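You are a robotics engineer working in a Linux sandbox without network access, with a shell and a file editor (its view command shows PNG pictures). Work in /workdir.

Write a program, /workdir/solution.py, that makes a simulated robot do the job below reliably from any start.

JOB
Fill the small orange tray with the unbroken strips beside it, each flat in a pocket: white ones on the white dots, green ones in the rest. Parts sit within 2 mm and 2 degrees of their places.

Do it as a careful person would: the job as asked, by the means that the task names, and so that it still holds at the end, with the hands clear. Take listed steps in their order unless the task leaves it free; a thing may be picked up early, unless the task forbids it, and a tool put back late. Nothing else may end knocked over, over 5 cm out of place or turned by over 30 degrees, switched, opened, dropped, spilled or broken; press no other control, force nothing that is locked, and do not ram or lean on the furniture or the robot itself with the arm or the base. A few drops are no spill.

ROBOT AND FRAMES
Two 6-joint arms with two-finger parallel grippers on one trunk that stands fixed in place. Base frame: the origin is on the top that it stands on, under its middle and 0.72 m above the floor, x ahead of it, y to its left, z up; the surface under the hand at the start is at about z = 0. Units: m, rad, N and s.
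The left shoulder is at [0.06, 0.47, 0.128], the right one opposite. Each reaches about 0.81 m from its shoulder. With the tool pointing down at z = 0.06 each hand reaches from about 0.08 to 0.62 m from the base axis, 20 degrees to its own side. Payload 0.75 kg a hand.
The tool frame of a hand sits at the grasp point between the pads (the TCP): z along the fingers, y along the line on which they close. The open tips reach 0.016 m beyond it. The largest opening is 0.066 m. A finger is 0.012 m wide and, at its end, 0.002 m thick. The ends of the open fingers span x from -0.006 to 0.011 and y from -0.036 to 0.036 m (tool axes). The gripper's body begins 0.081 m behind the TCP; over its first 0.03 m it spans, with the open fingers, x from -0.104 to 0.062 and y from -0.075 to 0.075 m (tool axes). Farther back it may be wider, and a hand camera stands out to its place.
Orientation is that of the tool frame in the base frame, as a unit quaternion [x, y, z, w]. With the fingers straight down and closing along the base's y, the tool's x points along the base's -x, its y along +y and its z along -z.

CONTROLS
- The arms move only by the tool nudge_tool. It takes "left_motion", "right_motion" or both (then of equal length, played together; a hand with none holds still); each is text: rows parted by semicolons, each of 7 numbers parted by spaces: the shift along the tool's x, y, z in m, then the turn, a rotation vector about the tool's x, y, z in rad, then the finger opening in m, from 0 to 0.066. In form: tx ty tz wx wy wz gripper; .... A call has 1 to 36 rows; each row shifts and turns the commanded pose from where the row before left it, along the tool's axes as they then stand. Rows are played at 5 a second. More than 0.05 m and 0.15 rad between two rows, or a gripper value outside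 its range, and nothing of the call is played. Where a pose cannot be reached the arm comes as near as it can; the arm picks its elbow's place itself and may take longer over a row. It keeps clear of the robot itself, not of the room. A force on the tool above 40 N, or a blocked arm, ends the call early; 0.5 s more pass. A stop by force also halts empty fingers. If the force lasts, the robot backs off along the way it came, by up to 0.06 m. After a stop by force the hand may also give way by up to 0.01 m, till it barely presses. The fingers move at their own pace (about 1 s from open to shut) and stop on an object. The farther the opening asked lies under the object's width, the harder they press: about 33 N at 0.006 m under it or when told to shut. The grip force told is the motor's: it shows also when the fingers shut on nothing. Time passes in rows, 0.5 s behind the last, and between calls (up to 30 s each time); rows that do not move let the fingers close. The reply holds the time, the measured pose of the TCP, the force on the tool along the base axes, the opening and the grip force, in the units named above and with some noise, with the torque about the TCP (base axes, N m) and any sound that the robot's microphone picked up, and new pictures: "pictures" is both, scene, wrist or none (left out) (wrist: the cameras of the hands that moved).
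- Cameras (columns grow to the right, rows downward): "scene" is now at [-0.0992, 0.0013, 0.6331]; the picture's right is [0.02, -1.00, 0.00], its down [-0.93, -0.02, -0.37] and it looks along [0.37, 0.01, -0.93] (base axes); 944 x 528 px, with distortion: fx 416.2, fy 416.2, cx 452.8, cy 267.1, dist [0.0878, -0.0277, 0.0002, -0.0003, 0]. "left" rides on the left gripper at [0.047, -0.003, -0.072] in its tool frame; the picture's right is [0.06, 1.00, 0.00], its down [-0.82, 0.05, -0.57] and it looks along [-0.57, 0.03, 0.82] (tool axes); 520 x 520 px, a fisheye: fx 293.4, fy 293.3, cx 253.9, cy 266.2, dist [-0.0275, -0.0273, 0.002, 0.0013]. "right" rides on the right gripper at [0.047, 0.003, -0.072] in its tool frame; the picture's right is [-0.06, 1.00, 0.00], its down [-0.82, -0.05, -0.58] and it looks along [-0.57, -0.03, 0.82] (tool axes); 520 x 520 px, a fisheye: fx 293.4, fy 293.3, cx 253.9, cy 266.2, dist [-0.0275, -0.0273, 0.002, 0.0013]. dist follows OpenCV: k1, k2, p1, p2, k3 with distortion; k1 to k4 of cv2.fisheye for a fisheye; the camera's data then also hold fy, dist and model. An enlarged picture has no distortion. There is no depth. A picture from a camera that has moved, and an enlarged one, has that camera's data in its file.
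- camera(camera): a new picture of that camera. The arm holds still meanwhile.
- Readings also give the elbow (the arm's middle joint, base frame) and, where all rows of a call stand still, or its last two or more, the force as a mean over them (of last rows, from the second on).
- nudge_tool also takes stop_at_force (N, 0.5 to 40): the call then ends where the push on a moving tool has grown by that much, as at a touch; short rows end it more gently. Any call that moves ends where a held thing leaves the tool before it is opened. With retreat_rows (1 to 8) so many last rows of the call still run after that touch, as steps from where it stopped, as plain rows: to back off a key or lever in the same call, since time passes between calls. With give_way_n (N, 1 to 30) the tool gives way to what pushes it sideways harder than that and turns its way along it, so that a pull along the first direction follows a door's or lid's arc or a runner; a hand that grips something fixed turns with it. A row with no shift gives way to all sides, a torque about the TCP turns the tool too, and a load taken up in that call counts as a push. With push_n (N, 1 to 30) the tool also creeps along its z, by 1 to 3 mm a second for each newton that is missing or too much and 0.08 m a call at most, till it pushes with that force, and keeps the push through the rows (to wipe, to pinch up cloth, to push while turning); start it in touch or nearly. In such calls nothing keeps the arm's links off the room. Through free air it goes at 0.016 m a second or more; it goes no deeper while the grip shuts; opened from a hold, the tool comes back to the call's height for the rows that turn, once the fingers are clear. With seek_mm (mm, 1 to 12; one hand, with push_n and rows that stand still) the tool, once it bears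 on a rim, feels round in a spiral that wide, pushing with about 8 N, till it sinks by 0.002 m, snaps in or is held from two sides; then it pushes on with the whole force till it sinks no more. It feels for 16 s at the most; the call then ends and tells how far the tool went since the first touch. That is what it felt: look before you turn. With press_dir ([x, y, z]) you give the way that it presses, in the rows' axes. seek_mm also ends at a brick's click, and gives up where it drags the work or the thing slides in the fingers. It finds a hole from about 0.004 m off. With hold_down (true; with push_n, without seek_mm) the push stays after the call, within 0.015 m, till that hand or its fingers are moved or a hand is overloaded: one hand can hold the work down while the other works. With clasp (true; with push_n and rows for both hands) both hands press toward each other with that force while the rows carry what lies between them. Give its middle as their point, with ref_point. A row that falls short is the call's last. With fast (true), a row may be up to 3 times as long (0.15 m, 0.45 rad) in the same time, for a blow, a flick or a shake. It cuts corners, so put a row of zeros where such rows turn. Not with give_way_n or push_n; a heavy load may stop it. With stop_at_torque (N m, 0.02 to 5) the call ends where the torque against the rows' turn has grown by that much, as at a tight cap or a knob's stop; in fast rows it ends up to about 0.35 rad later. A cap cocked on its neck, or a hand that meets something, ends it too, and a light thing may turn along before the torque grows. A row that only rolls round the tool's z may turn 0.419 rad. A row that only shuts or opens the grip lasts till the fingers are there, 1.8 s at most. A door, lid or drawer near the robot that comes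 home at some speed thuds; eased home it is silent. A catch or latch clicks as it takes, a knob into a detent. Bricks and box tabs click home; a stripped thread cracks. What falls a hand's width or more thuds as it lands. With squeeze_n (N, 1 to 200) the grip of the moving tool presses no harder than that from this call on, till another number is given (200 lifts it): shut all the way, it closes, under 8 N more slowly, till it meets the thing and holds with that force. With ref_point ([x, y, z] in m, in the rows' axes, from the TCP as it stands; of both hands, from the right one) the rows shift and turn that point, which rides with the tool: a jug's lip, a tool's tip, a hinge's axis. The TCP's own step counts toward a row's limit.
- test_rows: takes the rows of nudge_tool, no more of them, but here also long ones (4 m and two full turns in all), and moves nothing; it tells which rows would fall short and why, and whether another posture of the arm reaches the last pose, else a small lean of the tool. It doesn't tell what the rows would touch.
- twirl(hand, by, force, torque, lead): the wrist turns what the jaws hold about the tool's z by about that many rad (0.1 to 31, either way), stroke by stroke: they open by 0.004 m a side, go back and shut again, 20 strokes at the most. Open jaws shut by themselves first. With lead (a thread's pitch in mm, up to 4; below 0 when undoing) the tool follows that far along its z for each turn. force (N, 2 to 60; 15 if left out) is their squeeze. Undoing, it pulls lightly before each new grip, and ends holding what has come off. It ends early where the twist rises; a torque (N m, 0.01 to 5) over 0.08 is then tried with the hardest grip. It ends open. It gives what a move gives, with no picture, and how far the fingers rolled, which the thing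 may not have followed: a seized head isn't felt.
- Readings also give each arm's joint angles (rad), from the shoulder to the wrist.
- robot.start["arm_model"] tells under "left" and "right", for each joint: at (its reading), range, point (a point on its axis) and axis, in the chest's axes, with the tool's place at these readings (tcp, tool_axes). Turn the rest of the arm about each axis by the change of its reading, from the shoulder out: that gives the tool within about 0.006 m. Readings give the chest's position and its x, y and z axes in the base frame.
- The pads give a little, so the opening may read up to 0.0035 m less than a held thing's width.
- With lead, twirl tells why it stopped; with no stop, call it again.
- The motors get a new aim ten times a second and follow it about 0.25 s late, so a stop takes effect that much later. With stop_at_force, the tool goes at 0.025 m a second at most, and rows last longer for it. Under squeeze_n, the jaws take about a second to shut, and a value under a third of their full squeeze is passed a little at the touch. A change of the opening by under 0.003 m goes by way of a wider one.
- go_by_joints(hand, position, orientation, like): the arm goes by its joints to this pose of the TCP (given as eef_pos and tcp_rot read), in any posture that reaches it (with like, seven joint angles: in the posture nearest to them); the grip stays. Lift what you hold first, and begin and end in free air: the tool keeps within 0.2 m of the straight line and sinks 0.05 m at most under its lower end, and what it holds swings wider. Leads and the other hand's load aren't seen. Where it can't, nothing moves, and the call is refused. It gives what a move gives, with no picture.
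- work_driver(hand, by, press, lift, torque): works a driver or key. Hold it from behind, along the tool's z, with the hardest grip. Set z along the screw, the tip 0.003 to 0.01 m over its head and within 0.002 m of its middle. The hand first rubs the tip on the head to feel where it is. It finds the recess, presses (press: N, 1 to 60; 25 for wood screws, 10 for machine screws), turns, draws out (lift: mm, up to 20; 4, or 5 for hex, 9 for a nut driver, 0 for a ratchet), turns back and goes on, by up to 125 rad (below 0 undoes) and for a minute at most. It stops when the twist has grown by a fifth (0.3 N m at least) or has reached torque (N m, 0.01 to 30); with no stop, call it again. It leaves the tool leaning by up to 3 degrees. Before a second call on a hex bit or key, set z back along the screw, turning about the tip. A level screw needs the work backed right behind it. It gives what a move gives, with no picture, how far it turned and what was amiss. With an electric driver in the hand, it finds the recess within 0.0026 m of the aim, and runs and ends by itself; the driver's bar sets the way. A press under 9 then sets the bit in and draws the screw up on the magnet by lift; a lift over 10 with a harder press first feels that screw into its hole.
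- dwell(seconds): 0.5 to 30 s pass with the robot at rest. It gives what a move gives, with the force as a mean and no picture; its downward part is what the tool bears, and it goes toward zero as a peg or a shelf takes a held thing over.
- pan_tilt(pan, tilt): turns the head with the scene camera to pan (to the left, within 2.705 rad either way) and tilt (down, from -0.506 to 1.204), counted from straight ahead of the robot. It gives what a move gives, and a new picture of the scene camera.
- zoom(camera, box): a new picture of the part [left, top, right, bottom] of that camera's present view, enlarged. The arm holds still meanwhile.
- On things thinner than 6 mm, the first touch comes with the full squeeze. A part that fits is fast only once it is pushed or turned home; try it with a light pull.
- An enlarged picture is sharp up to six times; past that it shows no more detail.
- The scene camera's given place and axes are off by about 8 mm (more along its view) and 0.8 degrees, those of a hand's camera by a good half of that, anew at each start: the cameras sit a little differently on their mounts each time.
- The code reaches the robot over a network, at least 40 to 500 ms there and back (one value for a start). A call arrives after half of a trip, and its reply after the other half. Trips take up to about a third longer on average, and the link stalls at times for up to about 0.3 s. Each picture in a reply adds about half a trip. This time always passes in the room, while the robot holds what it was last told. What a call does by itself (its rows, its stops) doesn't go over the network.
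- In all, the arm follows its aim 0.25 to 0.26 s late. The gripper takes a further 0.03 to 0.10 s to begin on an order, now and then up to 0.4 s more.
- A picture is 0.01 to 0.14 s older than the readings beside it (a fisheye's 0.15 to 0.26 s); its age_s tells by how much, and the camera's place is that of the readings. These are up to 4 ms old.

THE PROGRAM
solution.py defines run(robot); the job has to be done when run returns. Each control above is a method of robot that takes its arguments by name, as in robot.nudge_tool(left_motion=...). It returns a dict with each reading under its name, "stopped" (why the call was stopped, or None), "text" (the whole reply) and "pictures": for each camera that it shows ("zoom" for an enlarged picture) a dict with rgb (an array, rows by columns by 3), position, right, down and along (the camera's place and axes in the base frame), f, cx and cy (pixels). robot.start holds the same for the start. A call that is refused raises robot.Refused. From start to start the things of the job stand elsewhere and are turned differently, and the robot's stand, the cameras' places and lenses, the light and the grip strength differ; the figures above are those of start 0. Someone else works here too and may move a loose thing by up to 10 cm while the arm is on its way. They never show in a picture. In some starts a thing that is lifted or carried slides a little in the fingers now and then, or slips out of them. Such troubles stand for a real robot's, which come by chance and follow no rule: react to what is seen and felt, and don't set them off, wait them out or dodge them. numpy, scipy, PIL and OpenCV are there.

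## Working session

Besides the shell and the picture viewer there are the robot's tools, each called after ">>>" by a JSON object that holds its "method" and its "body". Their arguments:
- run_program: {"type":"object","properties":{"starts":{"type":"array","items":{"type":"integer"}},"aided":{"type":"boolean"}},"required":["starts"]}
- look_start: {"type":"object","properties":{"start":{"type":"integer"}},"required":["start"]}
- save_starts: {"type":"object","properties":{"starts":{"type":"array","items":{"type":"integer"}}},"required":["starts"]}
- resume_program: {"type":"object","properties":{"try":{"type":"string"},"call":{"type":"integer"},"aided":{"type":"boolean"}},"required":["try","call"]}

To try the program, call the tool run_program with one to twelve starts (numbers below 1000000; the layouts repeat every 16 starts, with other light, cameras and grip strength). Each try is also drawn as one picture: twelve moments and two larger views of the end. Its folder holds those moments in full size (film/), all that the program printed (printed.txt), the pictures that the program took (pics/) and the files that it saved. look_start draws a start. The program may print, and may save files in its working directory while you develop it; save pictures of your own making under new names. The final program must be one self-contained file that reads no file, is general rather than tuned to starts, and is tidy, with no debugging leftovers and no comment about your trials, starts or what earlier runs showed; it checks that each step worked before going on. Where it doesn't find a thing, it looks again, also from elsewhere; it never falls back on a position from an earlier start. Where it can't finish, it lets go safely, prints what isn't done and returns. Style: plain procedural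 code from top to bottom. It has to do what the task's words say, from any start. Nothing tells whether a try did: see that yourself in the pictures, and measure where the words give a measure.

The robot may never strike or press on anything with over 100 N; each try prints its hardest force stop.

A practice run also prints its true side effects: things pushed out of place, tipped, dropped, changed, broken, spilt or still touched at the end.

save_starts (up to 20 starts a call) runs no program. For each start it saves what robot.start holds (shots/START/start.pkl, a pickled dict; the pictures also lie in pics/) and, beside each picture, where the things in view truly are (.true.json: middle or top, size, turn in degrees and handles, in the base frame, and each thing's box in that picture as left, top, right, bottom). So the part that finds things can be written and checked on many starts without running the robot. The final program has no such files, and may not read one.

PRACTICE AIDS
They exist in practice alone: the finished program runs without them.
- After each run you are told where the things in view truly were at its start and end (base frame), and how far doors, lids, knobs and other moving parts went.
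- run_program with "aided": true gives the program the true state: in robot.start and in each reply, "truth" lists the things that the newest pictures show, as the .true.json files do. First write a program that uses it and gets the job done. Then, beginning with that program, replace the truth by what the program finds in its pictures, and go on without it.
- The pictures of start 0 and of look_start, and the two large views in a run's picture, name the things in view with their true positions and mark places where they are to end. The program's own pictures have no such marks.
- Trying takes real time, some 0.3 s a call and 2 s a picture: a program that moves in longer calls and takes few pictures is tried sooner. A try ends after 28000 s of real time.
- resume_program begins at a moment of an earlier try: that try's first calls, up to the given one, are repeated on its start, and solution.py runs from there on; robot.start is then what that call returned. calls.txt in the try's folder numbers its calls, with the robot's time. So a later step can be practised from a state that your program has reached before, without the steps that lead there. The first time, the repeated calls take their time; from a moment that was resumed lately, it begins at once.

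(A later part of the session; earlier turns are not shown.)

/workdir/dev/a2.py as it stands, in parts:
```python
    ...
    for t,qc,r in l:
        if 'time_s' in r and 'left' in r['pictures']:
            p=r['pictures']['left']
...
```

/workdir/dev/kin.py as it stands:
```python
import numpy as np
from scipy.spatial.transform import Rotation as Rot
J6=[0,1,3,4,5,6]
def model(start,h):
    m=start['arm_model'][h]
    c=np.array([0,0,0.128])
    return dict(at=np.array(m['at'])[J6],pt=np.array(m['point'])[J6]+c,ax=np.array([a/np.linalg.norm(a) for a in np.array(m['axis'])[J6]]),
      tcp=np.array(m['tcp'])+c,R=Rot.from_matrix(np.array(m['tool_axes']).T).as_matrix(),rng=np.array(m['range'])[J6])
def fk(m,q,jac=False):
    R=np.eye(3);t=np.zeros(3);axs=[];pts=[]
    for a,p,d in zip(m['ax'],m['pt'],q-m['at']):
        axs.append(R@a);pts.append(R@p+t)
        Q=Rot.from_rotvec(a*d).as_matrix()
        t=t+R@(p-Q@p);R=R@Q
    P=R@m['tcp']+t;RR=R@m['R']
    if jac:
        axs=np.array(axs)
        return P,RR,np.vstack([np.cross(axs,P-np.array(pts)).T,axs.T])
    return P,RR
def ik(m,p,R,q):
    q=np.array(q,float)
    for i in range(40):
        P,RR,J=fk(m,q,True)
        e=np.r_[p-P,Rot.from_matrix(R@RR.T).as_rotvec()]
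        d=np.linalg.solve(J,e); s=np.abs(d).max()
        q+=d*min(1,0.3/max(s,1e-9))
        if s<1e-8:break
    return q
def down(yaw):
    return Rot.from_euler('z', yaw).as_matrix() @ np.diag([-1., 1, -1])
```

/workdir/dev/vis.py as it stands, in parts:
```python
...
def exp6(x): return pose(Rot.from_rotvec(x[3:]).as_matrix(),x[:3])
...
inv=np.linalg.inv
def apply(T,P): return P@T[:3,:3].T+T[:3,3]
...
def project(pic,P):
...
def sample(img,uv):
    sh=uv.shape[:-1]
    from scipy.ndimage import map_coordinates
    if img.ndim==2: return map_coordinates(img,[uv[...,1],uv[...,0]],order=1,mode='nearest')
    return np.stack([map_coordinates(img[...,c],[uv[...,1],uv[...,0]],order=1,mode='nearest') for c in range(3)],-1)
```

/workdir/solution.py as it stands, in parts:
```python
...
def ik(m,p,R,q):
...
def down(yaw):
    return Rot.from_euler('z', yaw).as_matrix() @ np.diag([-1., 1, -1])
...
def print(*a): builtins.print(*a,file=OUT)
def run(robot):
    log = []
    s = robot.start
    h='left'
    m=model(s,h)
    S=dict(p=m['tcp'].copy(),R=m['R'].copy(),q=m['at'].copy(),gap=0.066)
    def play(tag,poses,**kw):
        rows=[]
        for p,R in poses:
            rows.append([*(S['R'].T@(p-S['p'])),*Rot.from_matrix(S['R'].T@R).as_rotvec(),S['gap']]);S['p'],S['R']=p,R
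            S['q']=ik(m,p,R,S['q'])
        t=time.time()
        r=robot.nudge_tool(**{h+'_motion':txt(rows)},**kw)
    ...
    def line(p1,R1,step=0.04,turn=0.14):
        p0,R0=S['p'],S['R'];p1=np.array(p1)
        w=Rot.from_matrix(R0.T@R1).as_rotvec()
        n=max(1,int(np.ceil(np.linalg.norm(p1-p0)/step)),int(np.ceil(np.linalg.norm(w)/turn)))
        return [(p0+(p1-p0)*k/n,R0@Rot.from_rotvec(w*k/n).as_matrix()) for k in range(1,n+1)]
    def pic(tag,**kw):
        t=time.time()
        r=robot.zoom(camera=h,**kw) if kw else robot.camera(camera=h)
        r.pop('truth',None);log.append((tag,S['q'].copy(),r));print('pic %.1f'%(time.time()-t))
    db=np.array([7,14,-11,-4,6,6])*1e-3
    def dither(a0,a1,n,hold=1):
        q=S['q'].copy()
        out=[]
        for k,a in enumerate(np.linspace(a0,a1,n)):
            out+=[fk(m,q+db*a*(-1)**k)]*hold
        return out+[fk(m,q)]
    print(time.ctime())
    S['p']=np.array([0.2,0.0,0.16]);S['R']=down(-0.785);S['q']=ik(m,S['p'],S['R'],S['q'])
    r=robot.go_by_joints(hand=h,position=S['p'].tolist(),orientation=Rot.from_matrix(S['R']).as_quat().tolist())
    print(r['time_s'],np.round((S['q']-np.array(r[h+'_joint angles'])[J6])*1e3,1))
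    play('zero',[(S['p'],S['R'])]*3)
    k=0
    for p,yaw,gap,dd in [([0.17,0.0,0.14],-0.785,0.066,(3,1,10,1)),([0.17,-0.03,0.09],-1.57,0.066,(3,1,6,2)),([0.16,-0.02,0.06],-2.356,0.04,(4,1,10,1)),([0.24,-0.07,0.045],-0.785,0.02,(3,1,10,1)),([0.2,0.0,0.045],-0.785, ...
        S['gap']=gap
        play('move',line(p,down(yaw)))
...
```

View /workdir/dev/v.png

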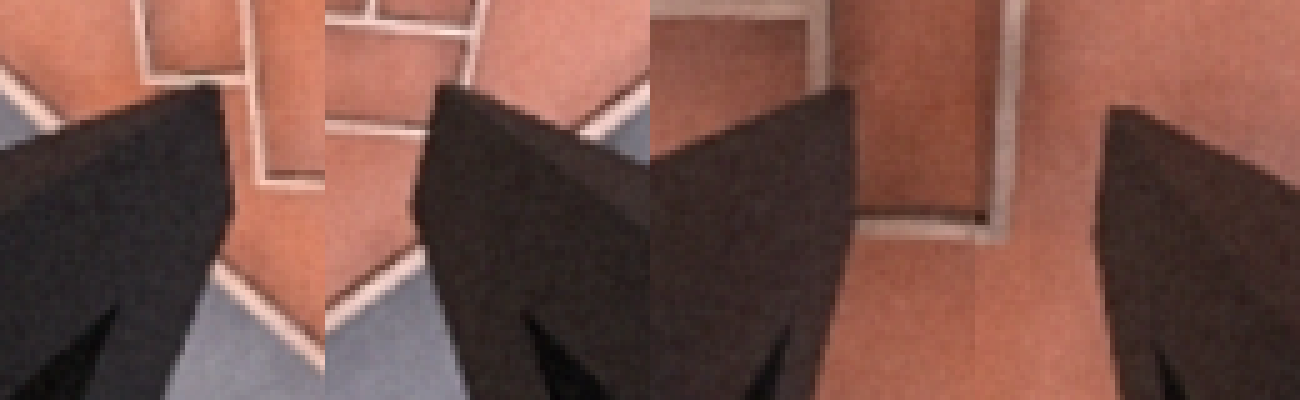

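```bash
cd /workdir; cat > dev/fing.py <<'EOF'
import sys,pickle;sys.path.insert(0,'dev')
from vis import *
from scipy.optimize import least_squares
from scipy.ndimage import gaussian_filter1d
np.set_printoptions(precision=2,suppress=True,linewidth=200)
def outline(g,gap):
    x0,x1,z1,x2,t,x3,t3,y2,y1=g
    P=[];D=[]
    for s in(1,-1):
        for a,b in (((x0,0,.016),(x1,y1,z1)),((x1,y1,z1),(x2,y2,-.004)),((x3,t3,-.004),(x0,t,.016))):
            a=(np.array(a)+[0,gap/2,0])*[1,s,1];b=(np.array(b)+[0,gap/2,0])*[1,s,1]
            for k in np.linspace(.15,.85,10):P.append(a+(b-a)*k);D.append(s*(b-a)/np.linalg.norm(b-a))
    return np.array(P),np.array(D)
def normals(p,T,P,D):
    a=project(p,apply(T,P));t=project(p,apply(T,P+D*1e-4))-a;t/=np.linalg.norm(t,axis=1)[:,None]
    return a,np.stack([-t[:,1],t[:,0]],1)
def edges(p,T,P,D,coarse):
    g=cv2.GaussianBlur(p['rgb'].astype('f4').mean(2),(0,0),0.7)
    a,n=normals(p,T,P,D)
    if coarse:
        sh=np.stack(np.meshgrid(np.arange(-36,37),np.arange(-36,37)),-1).reshape(-1,1,2)
        for k in(slice(0,30),slice(30,60)):
            sc=np.clip(np.log((sample(g,a[k]+sh+3*n[k])+10)/(sample(g,a[k]+sh-3*n[k])+10)),-.6,.6).sum(1);a[k]+=sh[sc.argmax()]
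    o=np.arange(-6,6.01,.25) if coarse else np.arange(-3.5,3.51,.25)
    d=np.gradient(sample(g,a[:,None]+o[:,None]*n[:,None]),axis=1)
    j=d.argmax(1);w=np.maximum(d-0.4*d.max(1,keepdims=True),0)*(np.abs(o-o[j][:,None])<2)
    return a+n*((w*o).sum(1)/(w.sum(1)+1e-9))[:,None]
data=[];Ts=[]
for n in range(16):
    d=pickle.load(open(f'shots/{n}/start.pkl','rb'))
    for h in('left','right'):
        X=exp6(np.array([0.047,-0.003,-0.072,-0.4905,-0.4615,1.459] if h=='left' else [0.047,0.003,-0.072,-0.4694,-0.498,1.574]))
        Ts.append(inv(X));data.append((d['pictures'][h],0.066,len(Ts)-1))
for n in(0,3):
    s,l=pickle.load(open(f'runs/006_start{n}/log.pkl','rb'))
    for p,gap in zip([r['pictures']['left'] for t,q,r in l if t in('cal','seq')],(.066,.066,.04,.02,0,.066,.03)):
        if gap: data+=[(p,gap,2*n)]*2
g=np.array([.0045,-.0055,.016,-.006,.0015,.014,.010,0,0]);x=np.zeros(9+6*32)
for it in range(3):
    obs=[edges(p,Ts[k]@exp6(x[9+6*k:15+6*k]),*outline(g+x[:9],gap),it<2) for p,gap,k in data]
    def res(x):
        out=[];ol={gap:outline(g+x[:9],gap) for gap in(.066,.04,.03,.02)}
        for (p,gap,k),uv in zip(data,obs):
            a,n=normals(p,Ts[k]@exp6(x[9+6*k:15+6*k]),*ol[gap]);out.append(((uv-a)*n).sum(1))
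        return np.r_[np.concatenate(out),(x[9:].reshape(-1,6)/[.003,.003,.003,.006,.006,.006]).ravel()*0.1]
    r=least_squares(res,x,loss='soft_l1',f_scale=0.3,x_scale=1e-3,max_nfev=10);x=r.x
    print((g+x[:9])*1e3,np.median(np.abs(r.fun)))
print(x[9:].reshape(-1,6)[:10]*1e3, x[9:].reshape(-1,6).std(0)*1e3,x[9:].reshape(-1,6).mean(0)*1e3)
print(np.median(np.abs(r.fun[:60*len(data)].reshape(-1,60)),1))
EOF
time python3 dev/fing.py
```

```text
[ 7.7  -1.61 13.77 -7.37  1.92 12.06 10.24  1.37 -0.12] 0.41602737642169285
[ 8.49 -1.15 14.23 -8.3   0.86 12.17 10.27  1.77 -0.29] 0.21831674638164927
[ 8.57 -1.16 14.85 -8.32  0.92 12.32 10.26  1.78 -0.26] 0.19709344870855044
[[-0.59 -1.55  0.69  1.08  0.24 -1.84]
 [-2.49  2.74  0.14 -0.23 -0.01  0.23]
 [-2.   -4.16  2.31 -0.18 -0.01  0.51]
 [-6.25 -0.55  4.26 -0.09 -0.04  0.11]
 [ 1.04  4.13 -1.64  0.22 -0.02 -0.65]
 [-2.91  3.92  2.67  0.19 -0.03 -0.51]
 [-3.16 -1.99  0.44 -0.79  0.08  0.26]
 [ 1.32  3.56 -9.26 -0.08  0.03  0.01]
 [-2.69 -2.59  4.16  0.32 -0.01 -0.41]
 [-0.   -2.69  7.11  0.12 -0.01 -0.23]] [2.95 3.43 4.67 0.36 0.05 0.63] [ 0.14 -0.65 -0.99 -0.05  0.01  0.07]
[0.11 0.18 0.16 0.06 0.3  0.2  0.1  0.17 0.31 0.16 0.23 0.17 0.18 0.3  0.14 0.23 0.23 0.23 0.41 0.29 0.34 0.34 0.23 0.37 0.12 0.41 0.17 0.26 0.32 0.14 0.33 0.21 0.12 0.12 0.11 0.11 0.18 0.18 0.17
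 0.17 0.35 0.35 0.44 0.44 0.17 0.17 0.12 0.12 0.17 0.17 0.23 0.23 0.34 0.34 0.35 0.35]
real	0m52.255s
user	0m55.597s
sys	0m0.385s
```

```bash
cd /workdir; python3 - <<'EOF'
s=open('solution.py').read()
i=s.index("    print(time.ctime())")
s=s.replace("    h='left'\n","    h='left' if s['head pan, tilt'][0]>0.1 else 'right'\n")
i=s.index("    print(time.ctime())")
s=s[:i]+'''    sg=1 if h=='left' else -1
    o='right' if h=='left' else 'left'
    robot.go_by_joints(hand=o,position=[0.3,-sg*0.45,0.25],orientation=[0,1,0,0])
    S['p']=np.array([0.34,0.03,0.12]);S['R']=down(0);S['q']=ik(m,S['p'],S['R'],S['q'])
    r=robot.go_by_joints(hand=h,position=S['p'].tolist(),orientation=Rot.from_matrix(S['R']).as_quat().tolist())
    play('move',line([0.40,0.05,0.07],down(0)))
    for gap in (0.066,0.04,0.014):
        S['gap']=gap
        play('zero',[(S['p'],S['R'])]*3)
        pic('fing');pic('fingz',box=[110,80,400,370] if gap>0.05 else [160,130,350,320])
    for yaw,tilt in((-0.785,0),(0.785,0),(sg*2.356,0),(-sg*0.785,0.09),(-sg*0.785,-0.09)):
        R=Rot.from_euler('x',tilt).as_matrix()@down(yaw)
        play('move',line([0.18,0.0,0.10],down(-sg*1.57)))
        play('move',line([0.18,0.0,0.065],R))
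        play('dither',dither(3,1,8))
        for k in range(3): play('rest',[(S['p'],S['R'])],pictures='wrist')
        for k in range(3):
            play('up',line([0.18,0.0,0.08],R,step=0.01))
            play('down',line([0.18,0.0,0.06],R,step=0.005)+[(np.array([0.18,0.0,0.06]),R)]*2,pictures='wrist')
    for r in (0.17,0.25,0.35,0.5):
        play('move',line([0.06+r*0.6,sg*(0.47-r*0.8),0.08],down(-sg*0.9)))
        for k in range(2): play('sag',dither(3,1,10))
    pickle.dump((s,log), open('log.pkl', 'wb'))
'''
open('solution.py','w').write(s)
EOF
```

```text
(no output)
```

>>> {"method": "run_program", "body": {"starts": [3,4,5,8], "aided": true}}

```text
start 3: the program ran to its end; ended at 137 s after 84 calls; force stops 0; side effects: none; picture: runs/007_start3/film.png
truly, at the start (base frame, m): marble strip middle [0.12, 0.186, 0.004], turned -81.0 degrees; marble strip middle [0.259, 0.177, 0.004], turned -84.0 degrees; marble strip middle [0.266, -0.154, 0.004], turned 21.0 degrees; marble strip middle [0.243, -0.211, 0.004], turned -13.0 degrees; marble strip middle [0.148, -0.267, 0.004], turned 7.0 degrees; marble strip middle [0.365, -0.128, 0.004], turned 28.0 degrees; marble strip middle [0.03, -0.155, 0.004], turned -11.0 degrees; marble strip middle [0.056, 0.189, 0.004], turned -104.0 degrees; marble strip middle [0.069, 0.327, 0.004], turned -102.0 degrees; marble strip middle [0.007, 0.196, 0.004], turned -108.0 degrees; marble strip middle [0.118, 0.325, 0.004], turned -109.0 degrees; marble strip middle [0.116, -0.213, 0.004], turned 6.0 degrees; marble strip middle [0.015, -0.261, 0.004], turned 1.0 degrees; marble strip middle [0.017, -0.22, 0.004], turned 11.0 degrees; marble strip middle [0.191, 0.333, 0.004],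 turned -77.0 degrees; empty tray middle [0.472, -0.402, 0.003], turned 1.0 degrees
truly, at the end (base frame, m): marble strip middle [0.12, 0.186, 0.004], turned -81.0 degrees; marble strip middle [0.259, 0.177, 0.004], turned -84.0 degrees; marble strip middle [0.266, -0.154, 0.004], turned 21.0 degrees; marble strip middle [0.243, -0.211, 0.004], turned -13.0 degrees; marble strip middle [0.148, -0.267, 0.004], turned 7.0 degrees; marble strip middle [0.365, -0.128, 0.004], turned 28.0 degrees; marble strip middle [0.03, -0.155, 0.004], turned -11.0 degrees; marble strip middle [0.056, 0.189, 0.004], turned -104.0 degrees; marble strip middle [0.069, 0.327, 0.004], turned -102.0 degrees; marble strip middle [0.007, 0.196, 0.004], turned -108.0 degrees; marble strip middle [0.118, 0.325, 0.004], turned -109.0 degrees; marble strip middle [0.116, -0.213, 0.004], turned 6.0 degrees; marble strip middle [0.015, -0.261, 0.004], turned 1.0 degrees; marble strip middle [0.017, -0.22, 0.004], turned 11.0 degrees; marble strip middle [0.191, 0.333, 0.004], turned -77.0 degrees; laid stone strip middle [0.435, 0.232, 0.008], turned 48.0 degrees

start 4: the program ran to its end; ended at 146 s after 84 calls; force stops 0; side effects: none; picture: runs/007_start4/film.png
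truly, at the start (base frame, m): marble strip middle [0.127, 0.206, 0.004], turned -74.0 degrees; marble strip middle [0.274, 0.186, 0.004], turned -120.0 degrees; marble strip middle [0.237, -0.143, 0.004], turned 10.0 degrees; marble strip middle [0.24, -0.208, 0.004], turned -4.0 degrees; marble strip middle [0.174, -0.302, 0.004], turned 11.0 degrees; marble strip middle [0.233, -0.249, 0.004], turned -1.0 degrees; marble strip middle [0.008, -0.14, 0.004], turned -2.0 degrees; marble strip middle [0.06, 0.175, 0.004], turned -108.0 degrees; marble strip middle [0.065, 0.339, 0.004], turned -114.0 degrees; marble strip middle [0.009, 0.153, 0.004], turned -81.0 degrees; marble strip middle [0.25, 0.327, 0.004], turned -101.0 degrees; marble strip middle [0.13, -0.22, 0.004], turned 11.0 degrees; marble strip middle [0.078, -0.287, 0.004], turned 2.0 degrees; marble strip middle [0.041, -0.245, 0.004], turned -18.0 degrees; marble strip middle [0.224, 0.234, 0.004], turned -90.0 degrees; empty tray middle [0.472, -0.402, 0.003], turned 1.0 degrees
truly, at the end (base frame, m): marble strip middle [0.127, 0.206, 0.004], turned -74.0 degrees; marble strip middle [0.274, 0.186, 0.004], turned -120.0 degrees; marble strip middle [0.237, -0.143, 0.004], turned 10.0 degrees; marble strip middle [0.24, -0.208, 0.004], turned -4.0 degrees; marble strip middle [0.174, -0.302, 0.004], turned 11.0 degrees; marble strip middle [0.233, -0.249, 0.004], turned -1.0 degrees; marble strip middle [0.008, -0.14, 0.004], turned -2.0 degrees; marble strip middle [0.06, 0.175, 0.004], turned -108.0 degrees; marble strip middle [0.065, 0.339, 0.004], turned -114.0 degrees; marble strip middle [0.009, 0.153, 0.004], turned -81.0 degrees; marble strip middle [0.25, 0.327, 0.004], turned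 -101.0 degrees; marble strip middle [0.13, -0.22, 0.004], turned 11.0 degrees; marble strip middle [0.078, -0.287, 0.004], turned 2.0 degrees; marble strip middle [0.041, -0.245, 0.004], turned -18.0 degrees; marble strip middle [0.224, 0.234, 0.004], turned -90.0 degrees; small pattern tray middle [0.165, 0.005, 0.004], turned -89.0 degrees

start 5: the program ran to its end; ended at 138 s after 84 calls; force stops 0; side effects: none; picture: runs/007_start5/film.png
truly, at the start (base frame, m): marble strip middle [0.138, 0.184, 0.004], turned -108.0 degrees; marble strip middle [0.301, 0.178, 0.004], turned -70.0 degrees; marble strip middle [0.334, -0.077, 0.004], turned -18.0 degrees; marble strip middle [0.243, -0.173, 0.004], turned 7.0 degrees; marble strip middle [0.219, -0.296, 0.004], turned -13.0 degrees; marble strip middle [0.235, -0.222, 0.004], turned 2.0 degrees; marble strip middle [0.031, -0.141, 0.004], turned 14.0 degrees; marble strip middle [0.077, 0.17, 0.004], turned -91.0 degrees; marble strip middle [0.193, 0.206, 0.004], turned -115.0 degrees; marble strip middle [0.013, 0.116, 0.004], turned -83.0 degrees; marble strip middle [0.124, 0.304, 0.004], turned -73.0 degrees; marble strip middle [0.128, -0.25, 0.004], turned 4.0 degrees; marble strip middle [0.093, -0.304, 0.004], turned -27.0 degrees; marble strip middle [0.006, -0.187, 0.004], turned -2.0 degrees; marble strip middle [0.308, 0.29, 0.004], turned -86.0 degrees; small pattern tray middle [0.165, 0.005, 0.004], turned -89.0 degrees
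truly, at the end (base frame, m): marble strip middle [0.138, 0.184, 0.004], turned -108.0 degrees; marble strip middle [0.301, 0.178, 0.004], turned -70.0 degrees; marble strip middle [0.334, -0.077, 0.004], turned -18.0 degrees; marble strip middle [0.243, -0.173, 0.004], turned 7.0 degrees; marble strip middle [0.219, -0.296, 0.004], turned -13.0 degrees; marble strip middle [0.235, -0.222, 0.004], turned 2.0 degrees; marble strip middle [0.031, -0.141, 0.004], turned 14.0 degrees; marble strip middle [0.077, 0.17, 0.004], turned -91.0 degrees; marble strip middle [0.193, 0.206, 0.004], turned -115.0 degrees; marble strip middle [0.013, 0.116, 0.004], turned -83.0 degrees; marble strip middle [0.124, 0.304, 0.004], turned -73.0 degrees; marble strip middle [0.128, -0.25, 0.004], turned 4.0 degrees; marble strip middle [0.093, -0.304, 0.004], turned -27.0 degrees; marble strip middle [0.006, -0.187, 0.004], turned -2.0 degrees; marble strip middle [0.308, 0.29, 0.004], turned -86.0 degrees; laid stone strip middle [0.435, 0.232, 0.008], turned 48.0 degrees

start 8: the program ran to its end; ended at 142 s after 84 calls; force stops 0; side effects: none; picture: runs/007_start8/film.png
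truly, at the start (base frame, m): marble strip middle [0.122, 0.177, 0.004], turned -89.0 degrees; marble strip middle [0.227, 0.166, 0.004], turned -85.0 degrees; marble strip middle [0.263, -0.132, 0.004], turned 14.0 degrees; marble strip middle [0.247, -0.183, 0.004], turned -7.0 degrees; marble strip middle [0.135, -0.294, 0.004], turned -7.0 degrees; marble strip middle [0.238, -0.234, 0.004], turned -4.0 degrees; marble strip middle [0.007, -0.119, 0.004], turned -33.0 degrees; marble strip middle [0.165, 0.198, 0.004], turned -85.0 degrees; marble strip middle [-0.023, 0.3, 0.004], turned -90.0 degrees; marble strip middle [0.086, 0.278, 0.004], turned -80.0 degrees; marble strip middle [0.127, 0.269, 0.004], turned -90.0 degrees; marble strip middle [0.111, -0.194, 0.004], turned 5.0 degrees; marble strip middle [0.093, -0.247, 0.004], turned 10.0 degrees; marble strip middle [0.023, -0.184, 0.004], turned -16.0 degrees; marble strip middle [0.082, 0.188, 0.004], turned -104.0 degrees; laid stone strip middle [0.435, 0.232, 0.008], turned 48.0 degrees
truly, at the end (base frame, m): marble strip middle [0.122, 0.177, 0.004], turned -89.0 degrees; marble strip middle [0.227, 0.166, 0.004], turned -85.0 degrees; marble strip middle [0.263, -0.132, 0.004], turned 14.0 degrees; marble strip middle [0.247, -0.183, 0.004], turned -7.0 degrees; marble strip middle [0.135, -0.294, 0.004], turned -7.0 degrees; marble strip middle [0.238, -0.234, 0.004], turned -4.0 degrees; marble strip middle [0.007, -0.119, 0.004], turned -33.0 degrees; marble strip middle [0.165, 0.198, 0.004], turned -85.0 degrees; marble strip middle [-0.023, 0.3, 0.004], turned -90.0 degrees; marble strip middle [0.086, 0.278, 0.004], turned -80.0 degrees; marble strip middle [0.127, 0.269, 0.004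], turned -90.0 degrees; marble strip middle [0.111, -0.194, 0.004], turned 5.0 degrees; marble strip middle [0.093, -0.247, 0.004], turned 10.0 degrees; marble strip middle [0.023, -0.184, 0.004], turned -16.0 degrees; marble strip middle [0.082, 0.188, 0.004], turned -104.0 degrees; small pattern tray middle [0.165, 0.005, 0.004], turned -89.0 degrees
```

```bash
cd /workdir; cat > dev/p1_base.py <<'EOF'
import numpy as np
import cv2
from numpy.linalg import inv, norm
from scipy.ndimage import gaussian_filter1d
from scipy.spatial.transform import Rotation

# The parts, in metres. The tray's frame lies on the table under its middle.
LENGTH, WIDTH, HEIGHT = 0.072, 0.014, 0.008
CELL_LENGTH, CELL_WIDTH = 0.07482, 0.0169
RIB_WIDTH, RIM_WIDTH, RIM_HALF = 0.0014, 0.0031, 0.1026
FLOOR_Z, RIB_Z = 0.0057, 0.0085


# ---------------------------------------------------------------- poses and cameras

def pose(rotation, position):
    T = np.eye(4)
    T[:3, :3], T[:3, 3] = rotation, position
    return T


def moved(x=0.0, y=0.0, z=0.0, rx=0.0, ry=0.0, rz=0.0):
    return pose(Rotation.from_rotvec([rx, ry, rz]).as_matrix(), [x, y, z])


def six(T):
    """Position and rotation vector of a pose: the inverse of moved()."""
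    return np.r_[T[:3, 3], Rotation.from_matrix(T[:3, :3]).as_rotvec()]


def apply(T, points):
    return points @ T[:3, :3].T + T[:3, 3]


def yaw_of(T):
    return np.arctan2(T[1, 0], T[0, 0])


def told_pose(pic):
    axes = np.array([pic["right"], pic["down"], pic["along"]]).T
    return pose(Rotation.from_matrix(axes).as_matrix(), pic["position"])


def project(pic, T, points):
    """Pixels of points given in a frame whose pose in the camera is T."""
    x, y, z = np.moveaxis(apply(T, points), -1, 0)
    k = pic.get("dist", np.zeros(5))
    if pic.get("model") == "fisheye":
        r = np.hypot(x, y) + 1e-12
        angle = np.minimum(np.arctan2(r, z), 1.5)
        a2 = angle * angle
        scale = angle * (1 + a2 * (k[0] + a2 * (k[1] + a2 * (k[2] + a2 * k[3])))) / r
    else:
        r2 = (x * x + y * y) / (z * z)
        scale = (1 + r2 * (k[0] + r2 * (k[1] + r2 * k[4]))) / z
    return np.stack([pic["f"] * x * scale + pic["cx"], pic.get("fy", pic["f"]) * y * scale + pic["cy"]], -1)


def colours_at(pic, pixels):
    """Colours at a two-dimensional array of pixels; black outside the picture."""
    return cv2.remap(pic["rgb"].astype(np.float32), pixels.astype(np.float32), None, cv2.INTER_LINEAR)


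def plan_view(pic, T, half_x, half_y, step):
    """The plane z = 0 of frame T as seen from above: columns along x, rows along y."""
    nx, ny = round(half_x / step), round(half_y / step)
    x, y = np.meshgrid(np.arange(-nx, nx + 1) * step, np.arange(-ny, ny + 1) * step)
    return colours_at(pic, project(pic, T, np.stack([x, y, 0 * x], -1)))


def edge_normals(pic, T, points, along):
    """Pixels of edge points and the edges' unit normals in the picture."""
    pixels = project(pic, T, points)
    t = project(pic, T, points + 1e-4 * along) - pixels
    return pixels, np.stack([-t[:, 1], t[:, 0]], 1) / (norm(t, axis=1)[:, None] + 1e-12)


def fit_pose(pic, T, points, along, seen, prior, spread, scale):
    """Robustly moves T so that the edges run through the seen pixels. Gives the pose and the misses."""
    for _ in range(8):
        pixels, normals = edge_normals(pic, T, points, along)
        miss = ((seen - pixels) * normals).sum(1)
        J = np.stack([((project(pic, T @ moved(*d), points) - pixels) * normals).sum(1) / 1e-5
                      for d in 1e-5 * np.eye(6)], 1)
        weight = 1 / (scale ** 2 + miss ** 2)
        pull = 1 / np.square(spread)
        step = np.linalg.solve((J.T * weight) @ J + np.diag(pull), (J.T * weight) @ miss + pull * six(inv(T) @ prior))
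        T = T @ moved(*step)
    return T, np.abs(miss)


# ---------------------------------------------------------------- the tray

def pocket_poses():
    """The herringbone of three columns of five: each pocket's middle at the height of the ribs' tops."""
    a, b = CELL_LENGTH, CELL_WIDTH
    columns = [(-b - a / 2, -b / 2, 0.0), (-b / 2, -a / 2, np.pi / 2), (a / 2 - b, -a - b / 2, 0.0)]
    cells = [moved(rz=-np.pi / 4) @ moved(u - k * b, v - k * b, rz=turn) for u, v, turn in columns for k in range(5)]
    middle = np.mean([cell[:2, 3] for cell in cells], 0)
    return [moved(*-middle, RIB_Z) @ cell for cell in cells]


def ridge_points():
    """Points on the middle lines of the ribs and the rim, with their directions and widths."""
    rows = {}
    for cell in POCKETS:
        for side in (1, -1):
            spots = [((x, side * CELL_WIDTH / 2, 0), 0) for x in np.linspace(-0.45, 0.45, 14) * CELL_LENGTH]
            spots += [((side * CELL_LENGTH / 2, y, 0), 1) for y in np.linspace(-0.3, 0.3, 4) * CELL_WIDTH]
            for spot, axis in spots:
                point = apply(cell, np.array(spot))
                rows[tuple(np.round(point / 0.003))] = np.r_[point, cell[:3, axis], RIB_WIDTH]
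    for turn in np.arange(4) * np.pi / 2:
        side = moved(rz=turn)
        for y in np.linspace(-0.94, 0.94, 50) * RIM_HALF:
            rows[turn, y] = np.r_[apply(side, np.array([RIM_HALF, y, RIB_Z])), side[:3, 1], RIM_WIDTH]
    table = np.array(list(rows.values()))
    return table[:, :3], table[:, 3:6], table[:, 6]


POCKETS = pocket_poses()
RIDGE_POINTS, RIDGE_ALONG, RIDGE_WIDTH = ridge_points()


def find_ridges(pic, T, reach):
    """Looks across each rib for its light top. Gives the indices of those found and their pixels."""
    step = 1e-4
    offsets = np.arange(-reach - 0.0024, reach + 0.0024, step)
    across = np.cross(RIDGE_ALONG, [0, 0, 1.0])
    rgb = colours_at(pic, project(pic, T, RIDGE_POINTS[:, None] + offsets[:, None] * across[:, None]))
    slope = gaussian_filter1d(rgb[..., 1], 1.5, axis=1, order=1)
    rows = np.arange(len(rgb))[:, None]
    half = np.round(RIDGE_WIDTH / 2 / step).astype(int)[:, None]
    middles = np.arange(24, len(offsets) - 24)
    score = np.minimum(slope[rows, middles - half], -slope[rows, middles + half])
    score *= rgb[:, middles, 0] > 1.06 * rgb[:, middles, 1]
    best = middles[score.argmax(1)][:, None]
    good = score.max(1) > 1.5
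    flanks = []
    for sign in (1, -1):
        near = best - sign * half + np.arange(-5, 6)
        weight = np.maximum(sign * slope[rows, near], 0) ** 2 + 1e-9
        flanks.append((weight * offsets[near]).sum(1) / weight.sum(1))
        beside = rgb[rows, best - sign * (half + 7)][:, 0]
        good &= (beside[:, 0] > 1.2 * beside[:, 1]) | (RIDGE_WIDTH == RIM_WIDTH)
    good &= np.abs(flanks[1] - flanks[0] - RIDGE_WIDTH) < 0.0003
    found = RIDGE_POINTS + across * ((flanks[0] + flanks[1]) / 2)[:, None]
    return np.flatnonzero(good), project(pic, T, found[good])


def shift_onto_ridges(pic, T, reach, turns):
    """Slides and turns the tray in its plane to where its ribs cover the most light lines."""
    half = 0.12
    view = plan_view(pic, T @ moved(z=RIB_Z), half + reach, half + reach, 0.0005)
    lines = cv2.morphologyEx(view[..., 1], cv2.MORPH_TOPHAT, np.ones((9, 9)))
    lines = np.minimum(lines, 40) * (view[..., 0] > 1.08 * view[..., 1])
    lines = cv2.GaussianBlur(lines, (0, 0), 2)[::2, ::2]
    best = (-1.0, T)
    for turn in turns:
        spots = np.round((apply(moved(rz=turn), RIDGE_POINTS)[:, :2] + half) * 1000).astype(int)
        model = np.zeros((241, 241), np.float32)
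        model[spots[:, 1], spots[:, 0]] = 1
        _, score, _, at = cv2.minMaxLoc(cv2.matchTemplate(lines, model, cv2.TM_CCORR))
        if score > best[0]:
            best = (score, T @ moved(at[0] / 1000 - reach, at[1] / 1000 - reach, rz=turn))
    return best[1]


def fit_tray(pic, guess, reach):
    """The tray's pose in the camera, and how many rib points agree with it."""
    T = prior = shift_onto_ridges(pic, guess, reach, np.arange(-4, 5) * min(reach * 1.2, 0.03))
    for span, scale in ((0.004, 3.0), (0.003, 1.0), (0.0015, 0.5), (0.0006, 0.3)):
        index, seen = find_ridges(pic, T, span)
        if len(index) < 20:
            return guess, 0
        T, miss = fit_pose(pic, T, RIDGE_POINTS[index], RIDGE_ALONG[index], seen, prior,
                           [0.005, 0.005, 0.005, 0.05, 0.05, 0.05], scale)
    return T, int((miss < 0.5).sum())
EOF
cat > dev/a3.py <<'EOF'
import sys,pickle,time;sys.path.insert(0,'dev')
from p1_base import *
from kin import *
np.set_printoptions(precision=1,suppress=True,linewidth=200)
tray=moved(0.165,0.005,rz=0.0175)
for n in(3,4,5,8):
    s,l=pickle.load(open(f'runs/007_start{n}/log.pkl','rb'));h='left' if s['head pan, tilt'][0]>0.1 else 'right';m=model(s,h)
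    rows=[];print(n,h);Xs=[]
    for t,qc,r in l:
        if t in('rest','down'):
            p=r['pictures'][h];t0=time.time()
            T,k=fit_tray(p,inv(told_pose(p))@tray,0.025);t0=time.time()-t0
            tool=pose(Rot.from_quat(r[h+'_tcp_rot']).as_matrix(),r[h+'_eef_pos'])
            Xs.append(six(inv(tool)@told_pose(p)))
            if not rows:X=inv(told_pose(p))@tool
            tr=tray@inv(T)@X;rd=told_pose(p)@X
            qt=ik(m,tr[:3,3],tr[:3,:3],qc);qr=ik(m,rd[:3,3],rd[:3,:3],qc)
            rows.append(np.r_[k,tr[:3,3]*1e3,(qr-qc)*1e3,(qt-qr)*1e3])
        if t=='sag': print('sag',qc[1:3]*1e3,(np.array(r[h+'_joint angles'])[J6]-qc)*1e3)
    print('X',np.round(np.mean(Xs,0),4).tolist(),t0)
    for g in np.array(rows).reshape(5,6,-1):
        print('n',g[:,0].min(),'rest ptp',np.ptp(g[:3,1:4],axis=0),'down ptp',np.ptp(g[3:,1:4],axis=0),'q ptp',np.ptp(g[3:,4:10],axis=0),'play',np.ptp(g[:,10:],axis=0),'off',g[:,10:].mean(0))
EOF
python3 dev/a3.py
```

```text
3 left
sag [-515.  2566.5] [-4.5  4.   7.5  3.   2.3 -9.8]
sag [-515.  2566.5] [ -7.5   4.    7.5   3.    2.3 -14.8]
sag [-220.  2330.1] [-2.5  7.   9.9  3.  -2.1 -9.7]
sag [-220.  2330.1] [-5.5  9.   8.9 -0.  -1.1 -9.7]
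sag [  88.2 1975.3] [-0.4 12.8  8.7 -0.   0.2 -5.7]
sag [  88.2 1975.3] [-0.4 12.8 10.7  3.   0.2 -3.7]
sag [ 555.4 1257. ] [-0.4 22.6 10.  -0.   0.2 -2.6]
sag [ 555.4 1257. ] [ 1.6 22.6  8.  -0.   0.2 -3.6]
X [0.0474, -0.0026, -0.0722, -0.491, -0.4608, 1.4573] 0.12858152389526367
n 443.0 rest ptp [0.1 0.2 0.2] down ptp [0.1 0.4 0.6] q ptp [0.3 0.7 1.2 0.3 1.2 0.1] play [0.6 0.8 1.4 0.5 1.5 0.6] off [ -9.6 -10.7   6.1   1.   25.4 -40.5]
n 462.0 rest ptp [0.  0.1 0.2] down ptp [0.2 0.7 0.8] q ptp [1.  1.7 3.7 0.3 1.4 1.9] play [0.9 1.4 1.6 0.4 1.5 1.4] off [  1.5  -0.9 -10.8  -7.3  31.8 -27.4]
n 442.0 rest ptp [0.1 0.  0.1] down ptp [0.3 0.5 1.2] q ptp [0.4 1.6 2.1 0.  1.4 0.4] play [0.8 0.9 1.4 0.8 1.  1.5] off [ -5.   17.5 -41.3  -8.2  52.5 -33.2]
n 432.0 rest ptp [0. 0. 0.] down ptp [0.7 1.5 2.7] q ptp [0.1 0.8 8.  1.3 4.8 0. ] play [0.3 2.  2.8 0.8 2.1 0.4] off [ -9.3 -11.9   6.7  -0.7  25.2 -38.7]
n 449.0 rest ptp [0.  0.  0.1] down ptp [0.3 1.4 1.6] q ptp [0.9 1.  7.1 0.7 3.1 1.3] play [0.9 0.8 1.4 0.8 1.4 1.6] off [-10.2 -10.1   6.3   3.3  25.  -43.2]
4 right
sag [-514.4 2566.2] [ 250.8 -270.6   -9.2   -2.   284.3  251.5]
sag [-514.4 2566.2] [ 247.8 -265.6   -9.2    2.   286.3  244.5]
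sag [-219.6 2329.8] [ 154.8 -230.4   47.2   -0.   201.7  151.5]
sag [-219.6 2329.8] [ 152.8 -236.4   44.2   -0.   199.7  149.5]
sag [  88.5 1974.9] [ 102.8 -196.5   97.1   -2.   119.9  100.5]
sag [  88.5 1974.9] [ 103.8 -194.5   93.1   -3.   119.9  107.5]
sag [ 555.6 1256.7] [  67.8 -183.6  188.3   -0.    25.8   67.5]
sag [ 555.6 1256.7] [  67.8 -183.6  188.3    2.    27.8   66.5]
X [0.0478, 0.0027, -0.0712, -0.4684, -0.4978, 1.5752] 0.13364124298095703
n 444.0 rest ptp [0. 0. 0.] down ptp [0.  0.6 1.4] q ptp [0.8 1.  4.3 0.5 2.9 0.9] play [1.1 1.8 2.3 1.4 1.4 1.4] off [ -2.2  18.2 -47.7 -22.7  51.6  -8.1]
n 305.0 rest ptp [0.1 0.1 0. ] down ptp [0.1 0.5 1.3] q ptp [0.5 0.5 4.7 0.3 3.8 0.4] play [0.7 3.5 6.3 1.1 5.7 1.1] off [ 13.9  15.5 -43.  -35.3  46.7  10.6]
n 491.0 rest ptp [0.1 0.  0.1] down ptp [0.1 0.4 1.7] q ptp [0.6 1.2 4.5 0.4 4.3 0.3] play [0.3 0.8 1.  0.4 1.3 0.7] off [ -5.7  -8.2  -7.4 -17.2  23.2 -12.1]
n 294.0 rest ptp [0.  0.4 0.2] down ptp [0.3 1.4 0.6] q ptp [0.3 3.8 6.3 0.3 2.8 0.2] play [1.  1.8 3.4 0.9 3.1 1.1] off [ 14.   10.6 -36.6 -36.2  44.3  13.1]
n 282.0 rest ptp [0.  0.3 0.1] down ptp [0.3 1.1 1.3] q ptp [0.2 0.2 4.2 0.1 0.4 0.2] play [0.4 0.9 0.8 0.3 0.8 0.9] off [ 13.6  19.6 -48.6 -34.1  47.8   8.4]
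5 left
sag [-514.4 2565.8] [-2.7  3.4  8.2 -1.9 -5.  -3.8]
sag [-514.4 2565.8] [-2.7  1.4 10.2 -1.9 -4.  -5.8]
sag [-219.5 2329.3] [ -5.5   4.5   9.7   3.1   0.5 -12.7]
sag [-219.5 2329.3] [-0.5  4.5 14.7  0.1 -6.5 -3.7]
sag [  88.6 1974.4] [-5.5 16.4 13.6  2.1 -6.3 -9.7]
sag [  88.6 1974.4] [-2.5 17.4  6.6  0.1  0.7 -3.7]
sag [ 555.9 1256. ] [-2.4 20.1 22.  -1.9 -5.4 -0.6]
sag [ 555.9 1256. ] [-0.4 23.1  6.   0.1  2.6 -3.6]
X [0.0473, -0.0029, -0.0722, -0.4892, -0.4615, 1.4596] 0.1328415870666504
n 424.0 rest ptp [0.1 0.  0.1] down ptp [0.2 0.5 0.6] q ptp [0.5 0.7 3.3 0.2 3.3 0.4] play [0.5 0.5 1.1 0.5 0.8 0.4] off [-37.5 -15.3  22.9  85.5  -4.7  52.4]
n 427.0 rest ptp [0.1 0.1 0.2] down ptp [0.7 0.4 0.6] q ptp [1.9 0.8 0.7 0.5 1.1 1.4] play [0.3 1.2 1.2 0.6 0.8 0.6] off [-31.6 -27.3  42.   89.8 -11.7  56.2]
n 421.0 rest ptp [0.1 0.1 0. ] down ptp [0.5 1.6 2.1] q ptp [0.4 1.5 6.8 0.1 2.3 0.9] play [0.5 1.1 3.5 0.4 2.2 0.5] off [-24.4 -17.6  24.3  90.3  -7.5  64.2]
n 423.0 rest ptp [0.1 0.  0. ] down ptp [0.5 2.2 2.6] q ptp [ 0.3  2.  11.9  0.3  7.6  1.5] play [0.4 1.6 1.9 0.7 1.  0.9] off [-36.8 -17.5  26.6  84.9  -6.3  53.5]
n 423.0 rest ptp [0.  0.  0.1] down ptp [0.2 0.8 2.1] q ptp [0.2 1.9 7.7 0.4 7.1 0.2] play [0.7 1.  2.6 0.5 2.2 1.5] off [-37.6 -14.3  21.   86.6  -3.5  51.9]
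8 right
sag [-514.8 2565.9] [ 254.9 -265.2   -3.9    0.   271.6  252.6]
sag [-514.8 2565.9] [ 254.9 -265.2   -1.9   -2.   269.6  252.6]
sag [-219.8 2329.5] [ 159.8 -234.2   47.5    2.   194.2  158.5]
sag [-219.8 2329.5] [ 154.8 -232.2   47.5    2.   192.2  155.5]
sag [  88.4 1974.7] [ 102.8 -196.4   95.3    2.   116.6  104.5]
sag [  88.4 1974.7] [ 103.8 -194.4   95.3    2.   114.6  100.5]
sag [ 555.6 1256.6] [  70.8 -185.6  188.4    0.    23.7   69.5]
sag [ 555.6 1256.6] [  74.8 -180.6  185.4   -3.    20.7   69.5]
X [0.0476, 0.0031, -0.0713, -0.4694, -0.4974, 1.5733] 0.1288895606994629
n 474.0 rest ptp [0.1 0.2 0.2] down ptp [0.1 0.6 1. ] q ptp [0.2 0.2 2.7 0.3 2.9 0.2] play [0.4 0.3 0.5 0.5 0.6 0.7] off [ -32.9    3.    25.2  -18.1   40.4 -117.7]
n 332.0 rest ptp [0.1 0.2 0.3] down ptp [0.2 0.2 0.7] q ptp [0.8 0.5 1.6 0.3 2.9 0.4] play [0.6 1.5 1.9 1.1 1.7 1.2] off [ -31.3   15.     7.4  -24.7   46.5 -114.8]
n 481.0 rest ptp [0.  0.  0.1] down ptp [0.3 0.9 0.7] q ptp [0.7 1.3 2.2 0.4 5.  2.9] play [0.3 1.4 2.1 0.7 1.6 0.3] off [ -25.2    0.2   29.2  -16.8   31.5 -109.9]
n 337.0 rest ptp [0.  0.1 0. ] down ptp [0.3 1.5 2. ] q ptp [0.6 1.8 9.6 0.1 5.6 0.4] play [1.1 1.7 2.2 1.  1.8 1.8] off [ -32.7   17.1    4.3  -21.2   47.8 -117.2]
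n 342.0 rest ptp [0.  0.2 0. ] down ptp [0.2 0.5 0.1] q ptp [0.1 0.7 1.4 0.2 0.8 0.1] play [0.3 0.9 1.7 0.7 1.  0.5] off [ -30.5   12.9   10.4  -27.2   45.5 -113.8]
```

```bash
cd /workdir; grep -v '^pic' runs/007_start4/out.txt | head -12;  grep -v '^pic' runs/007_start4/out.txt | grep -v None; python3 -c "
import pickle
s,l=pickle.load(open('runs/007_start4/log.pkl','rb'))
print(l[0][2]['text'])
base=set(l[1][2])
for t,q,r in l:
    for k in set(r)-base:
        if 'times' not in k and k!='taken': print(t,k,r[k])
"; head -5 runs/007_start4/calls.txt
```

```text
move 1.1 5.8 [ -66.5   25.    83.4   -1.4 -134.3  -63.1] [-58.3 -18.8  32.4] None
zero 3.6 7.1 [ -66.5   25.    85.4   -1.4 -136.3  -63.1] [-58.2 -18.8  32.4] None
zero 1.8 9.2 [ -66.5   30.    73.4    0.6 -129.3  -61.1] [-57.9 -18.8  32.3] None
zero 1.5 11.4 [ -66.5   32.    54.4    0.6 -113.3  -61.1] [-57.4 -18.3  27.4] None
move 2.7 14.9 [-101.2  105.   -62.7   -0.2  -75.9 -106.9] [-52.6 -19.9  31. ] None
move 3.6 19.1 [-101.3  135.8  -80.6    0.7  -69.   -96.3] [-53.  -21.2  40.7] None
dither 3.4 21.5 [-107.3  124.8  -92.6    0.7  -61.  -108.3] [-54.9 -22.4  33.2] None
rest 2.6 22.3 [-107.3  124.8  -92.6    2.7  -59.  -108.3] [-54.9 -22.3  33.2] None
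rest 2.3 23.2 [-107.3  126.8  -92.6    2.7  -59.  -108.3] [-54.9 -22.4  33.2] None
rest 3.3 24.2 [-107.3  126.8  -92.6    2.7  -59.  -108.3] [-54.9 -22.4  33.2] None
up 1.8 25.3 [-107.3  113.   -97.3    2.7  -61.5 -108.2] [-55.2 -25.1  25.2] None
down 3.4 27.3 [-107.3  134.5  -88.7    2.7  -60.5 -108.3] [-54.6 -20.5  38.3] None
time_s: 5.8
left_eef_pos: [0.3006, 0.4483, 0.246]
left_tcp_rot: [0.0, 1.0, 0.003, -0.009]
left_wrist_force: [1.7, -1.5, 1.2]
left_torque: [0.0, 0.07, 0.09]
left_finger_gap: 0.066
left_finger_force: 0.0
left_joint angles: [0.093, -0.375, 0.0, 1.89, -0.003, 1.646, 0.091]
left_elbow: [0.006, 0.4751, 0.4289]
right_eef_pos: [0.3417, 0.0312, 0.1024]
right_tcp_rot: [-0.002, 1.0, -0.011, -0.006]
right_wrist_force: [-2.2, -2.6, 0.0]
right_torque: [0.08, -0.01, -0.02]
right_finger_gap: 0.066
right_finger_force: 0.0
right_joint angles: [1.058, 1.054, 0.0, 0.257, 0.002, 1.857, 1.054]
right_elbow: [0.2019, -0.217, 0.2249]
right hand out of reach, approached as far as the arm can: row 1 (row 1: the arm is stretched; short by 0.02 m and 0.0 rad)
right joints allow a turn about the tool's z of: [1.92, -4.014]
chest position: [0.0, -0.0, 0.128]
chest axes: [[1.0, 0.0, 0.0], [0.0, 1.0, 0.0], [0.0, 0.0, 1.0]]
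head pan, tilt: [-0.248, 1.201]
move right hand out of reach, approached as far as the arm can row 1 (row 1: the arm is stretched; short by 0.02 m and 0.0 rad)
1 2.6 s go_by_joints
2 4.9 s go_by_joints
3 5.8 s nudge_tool
4 7.1 s nudge_tool
5 7.3 s camera
```

```bash
cd /workdir
cat > dev/fing2.py <<'EOF'
import sys,pickle,time;sys.path.insert(0,'dev')
from p1_base import *
rows=[]
for n in(3,5,4):
    s,l=pickle.load(open(f'runs/007_start{n}/log.pkl','rb'))
    z=[r['pictures']['zoom'] for t,q,r in l if t=='fingz']
    print([r['left_finger_gap'] for t,q,r in l if t=='zero'],[p['f'] for p in z])
    rows.append(np.hstack([(255*(p['rgb'][120:400,:,::-1]/255)**0.6).astype('u1') for p in z]))
cv2.imwrite('dev/v.png',np.vstack(rows))
EOF
python3 dev/fing2.py
```

```text
[0.0659, 0.0401, 0.0141] [386.8, 704.5, 704.5]
[0.066, 0.04, 0.014] [386.8, 704.5, 704.5]
[0.066, 0.066, 0.066] [386.8, 704.5, 704.5]
```

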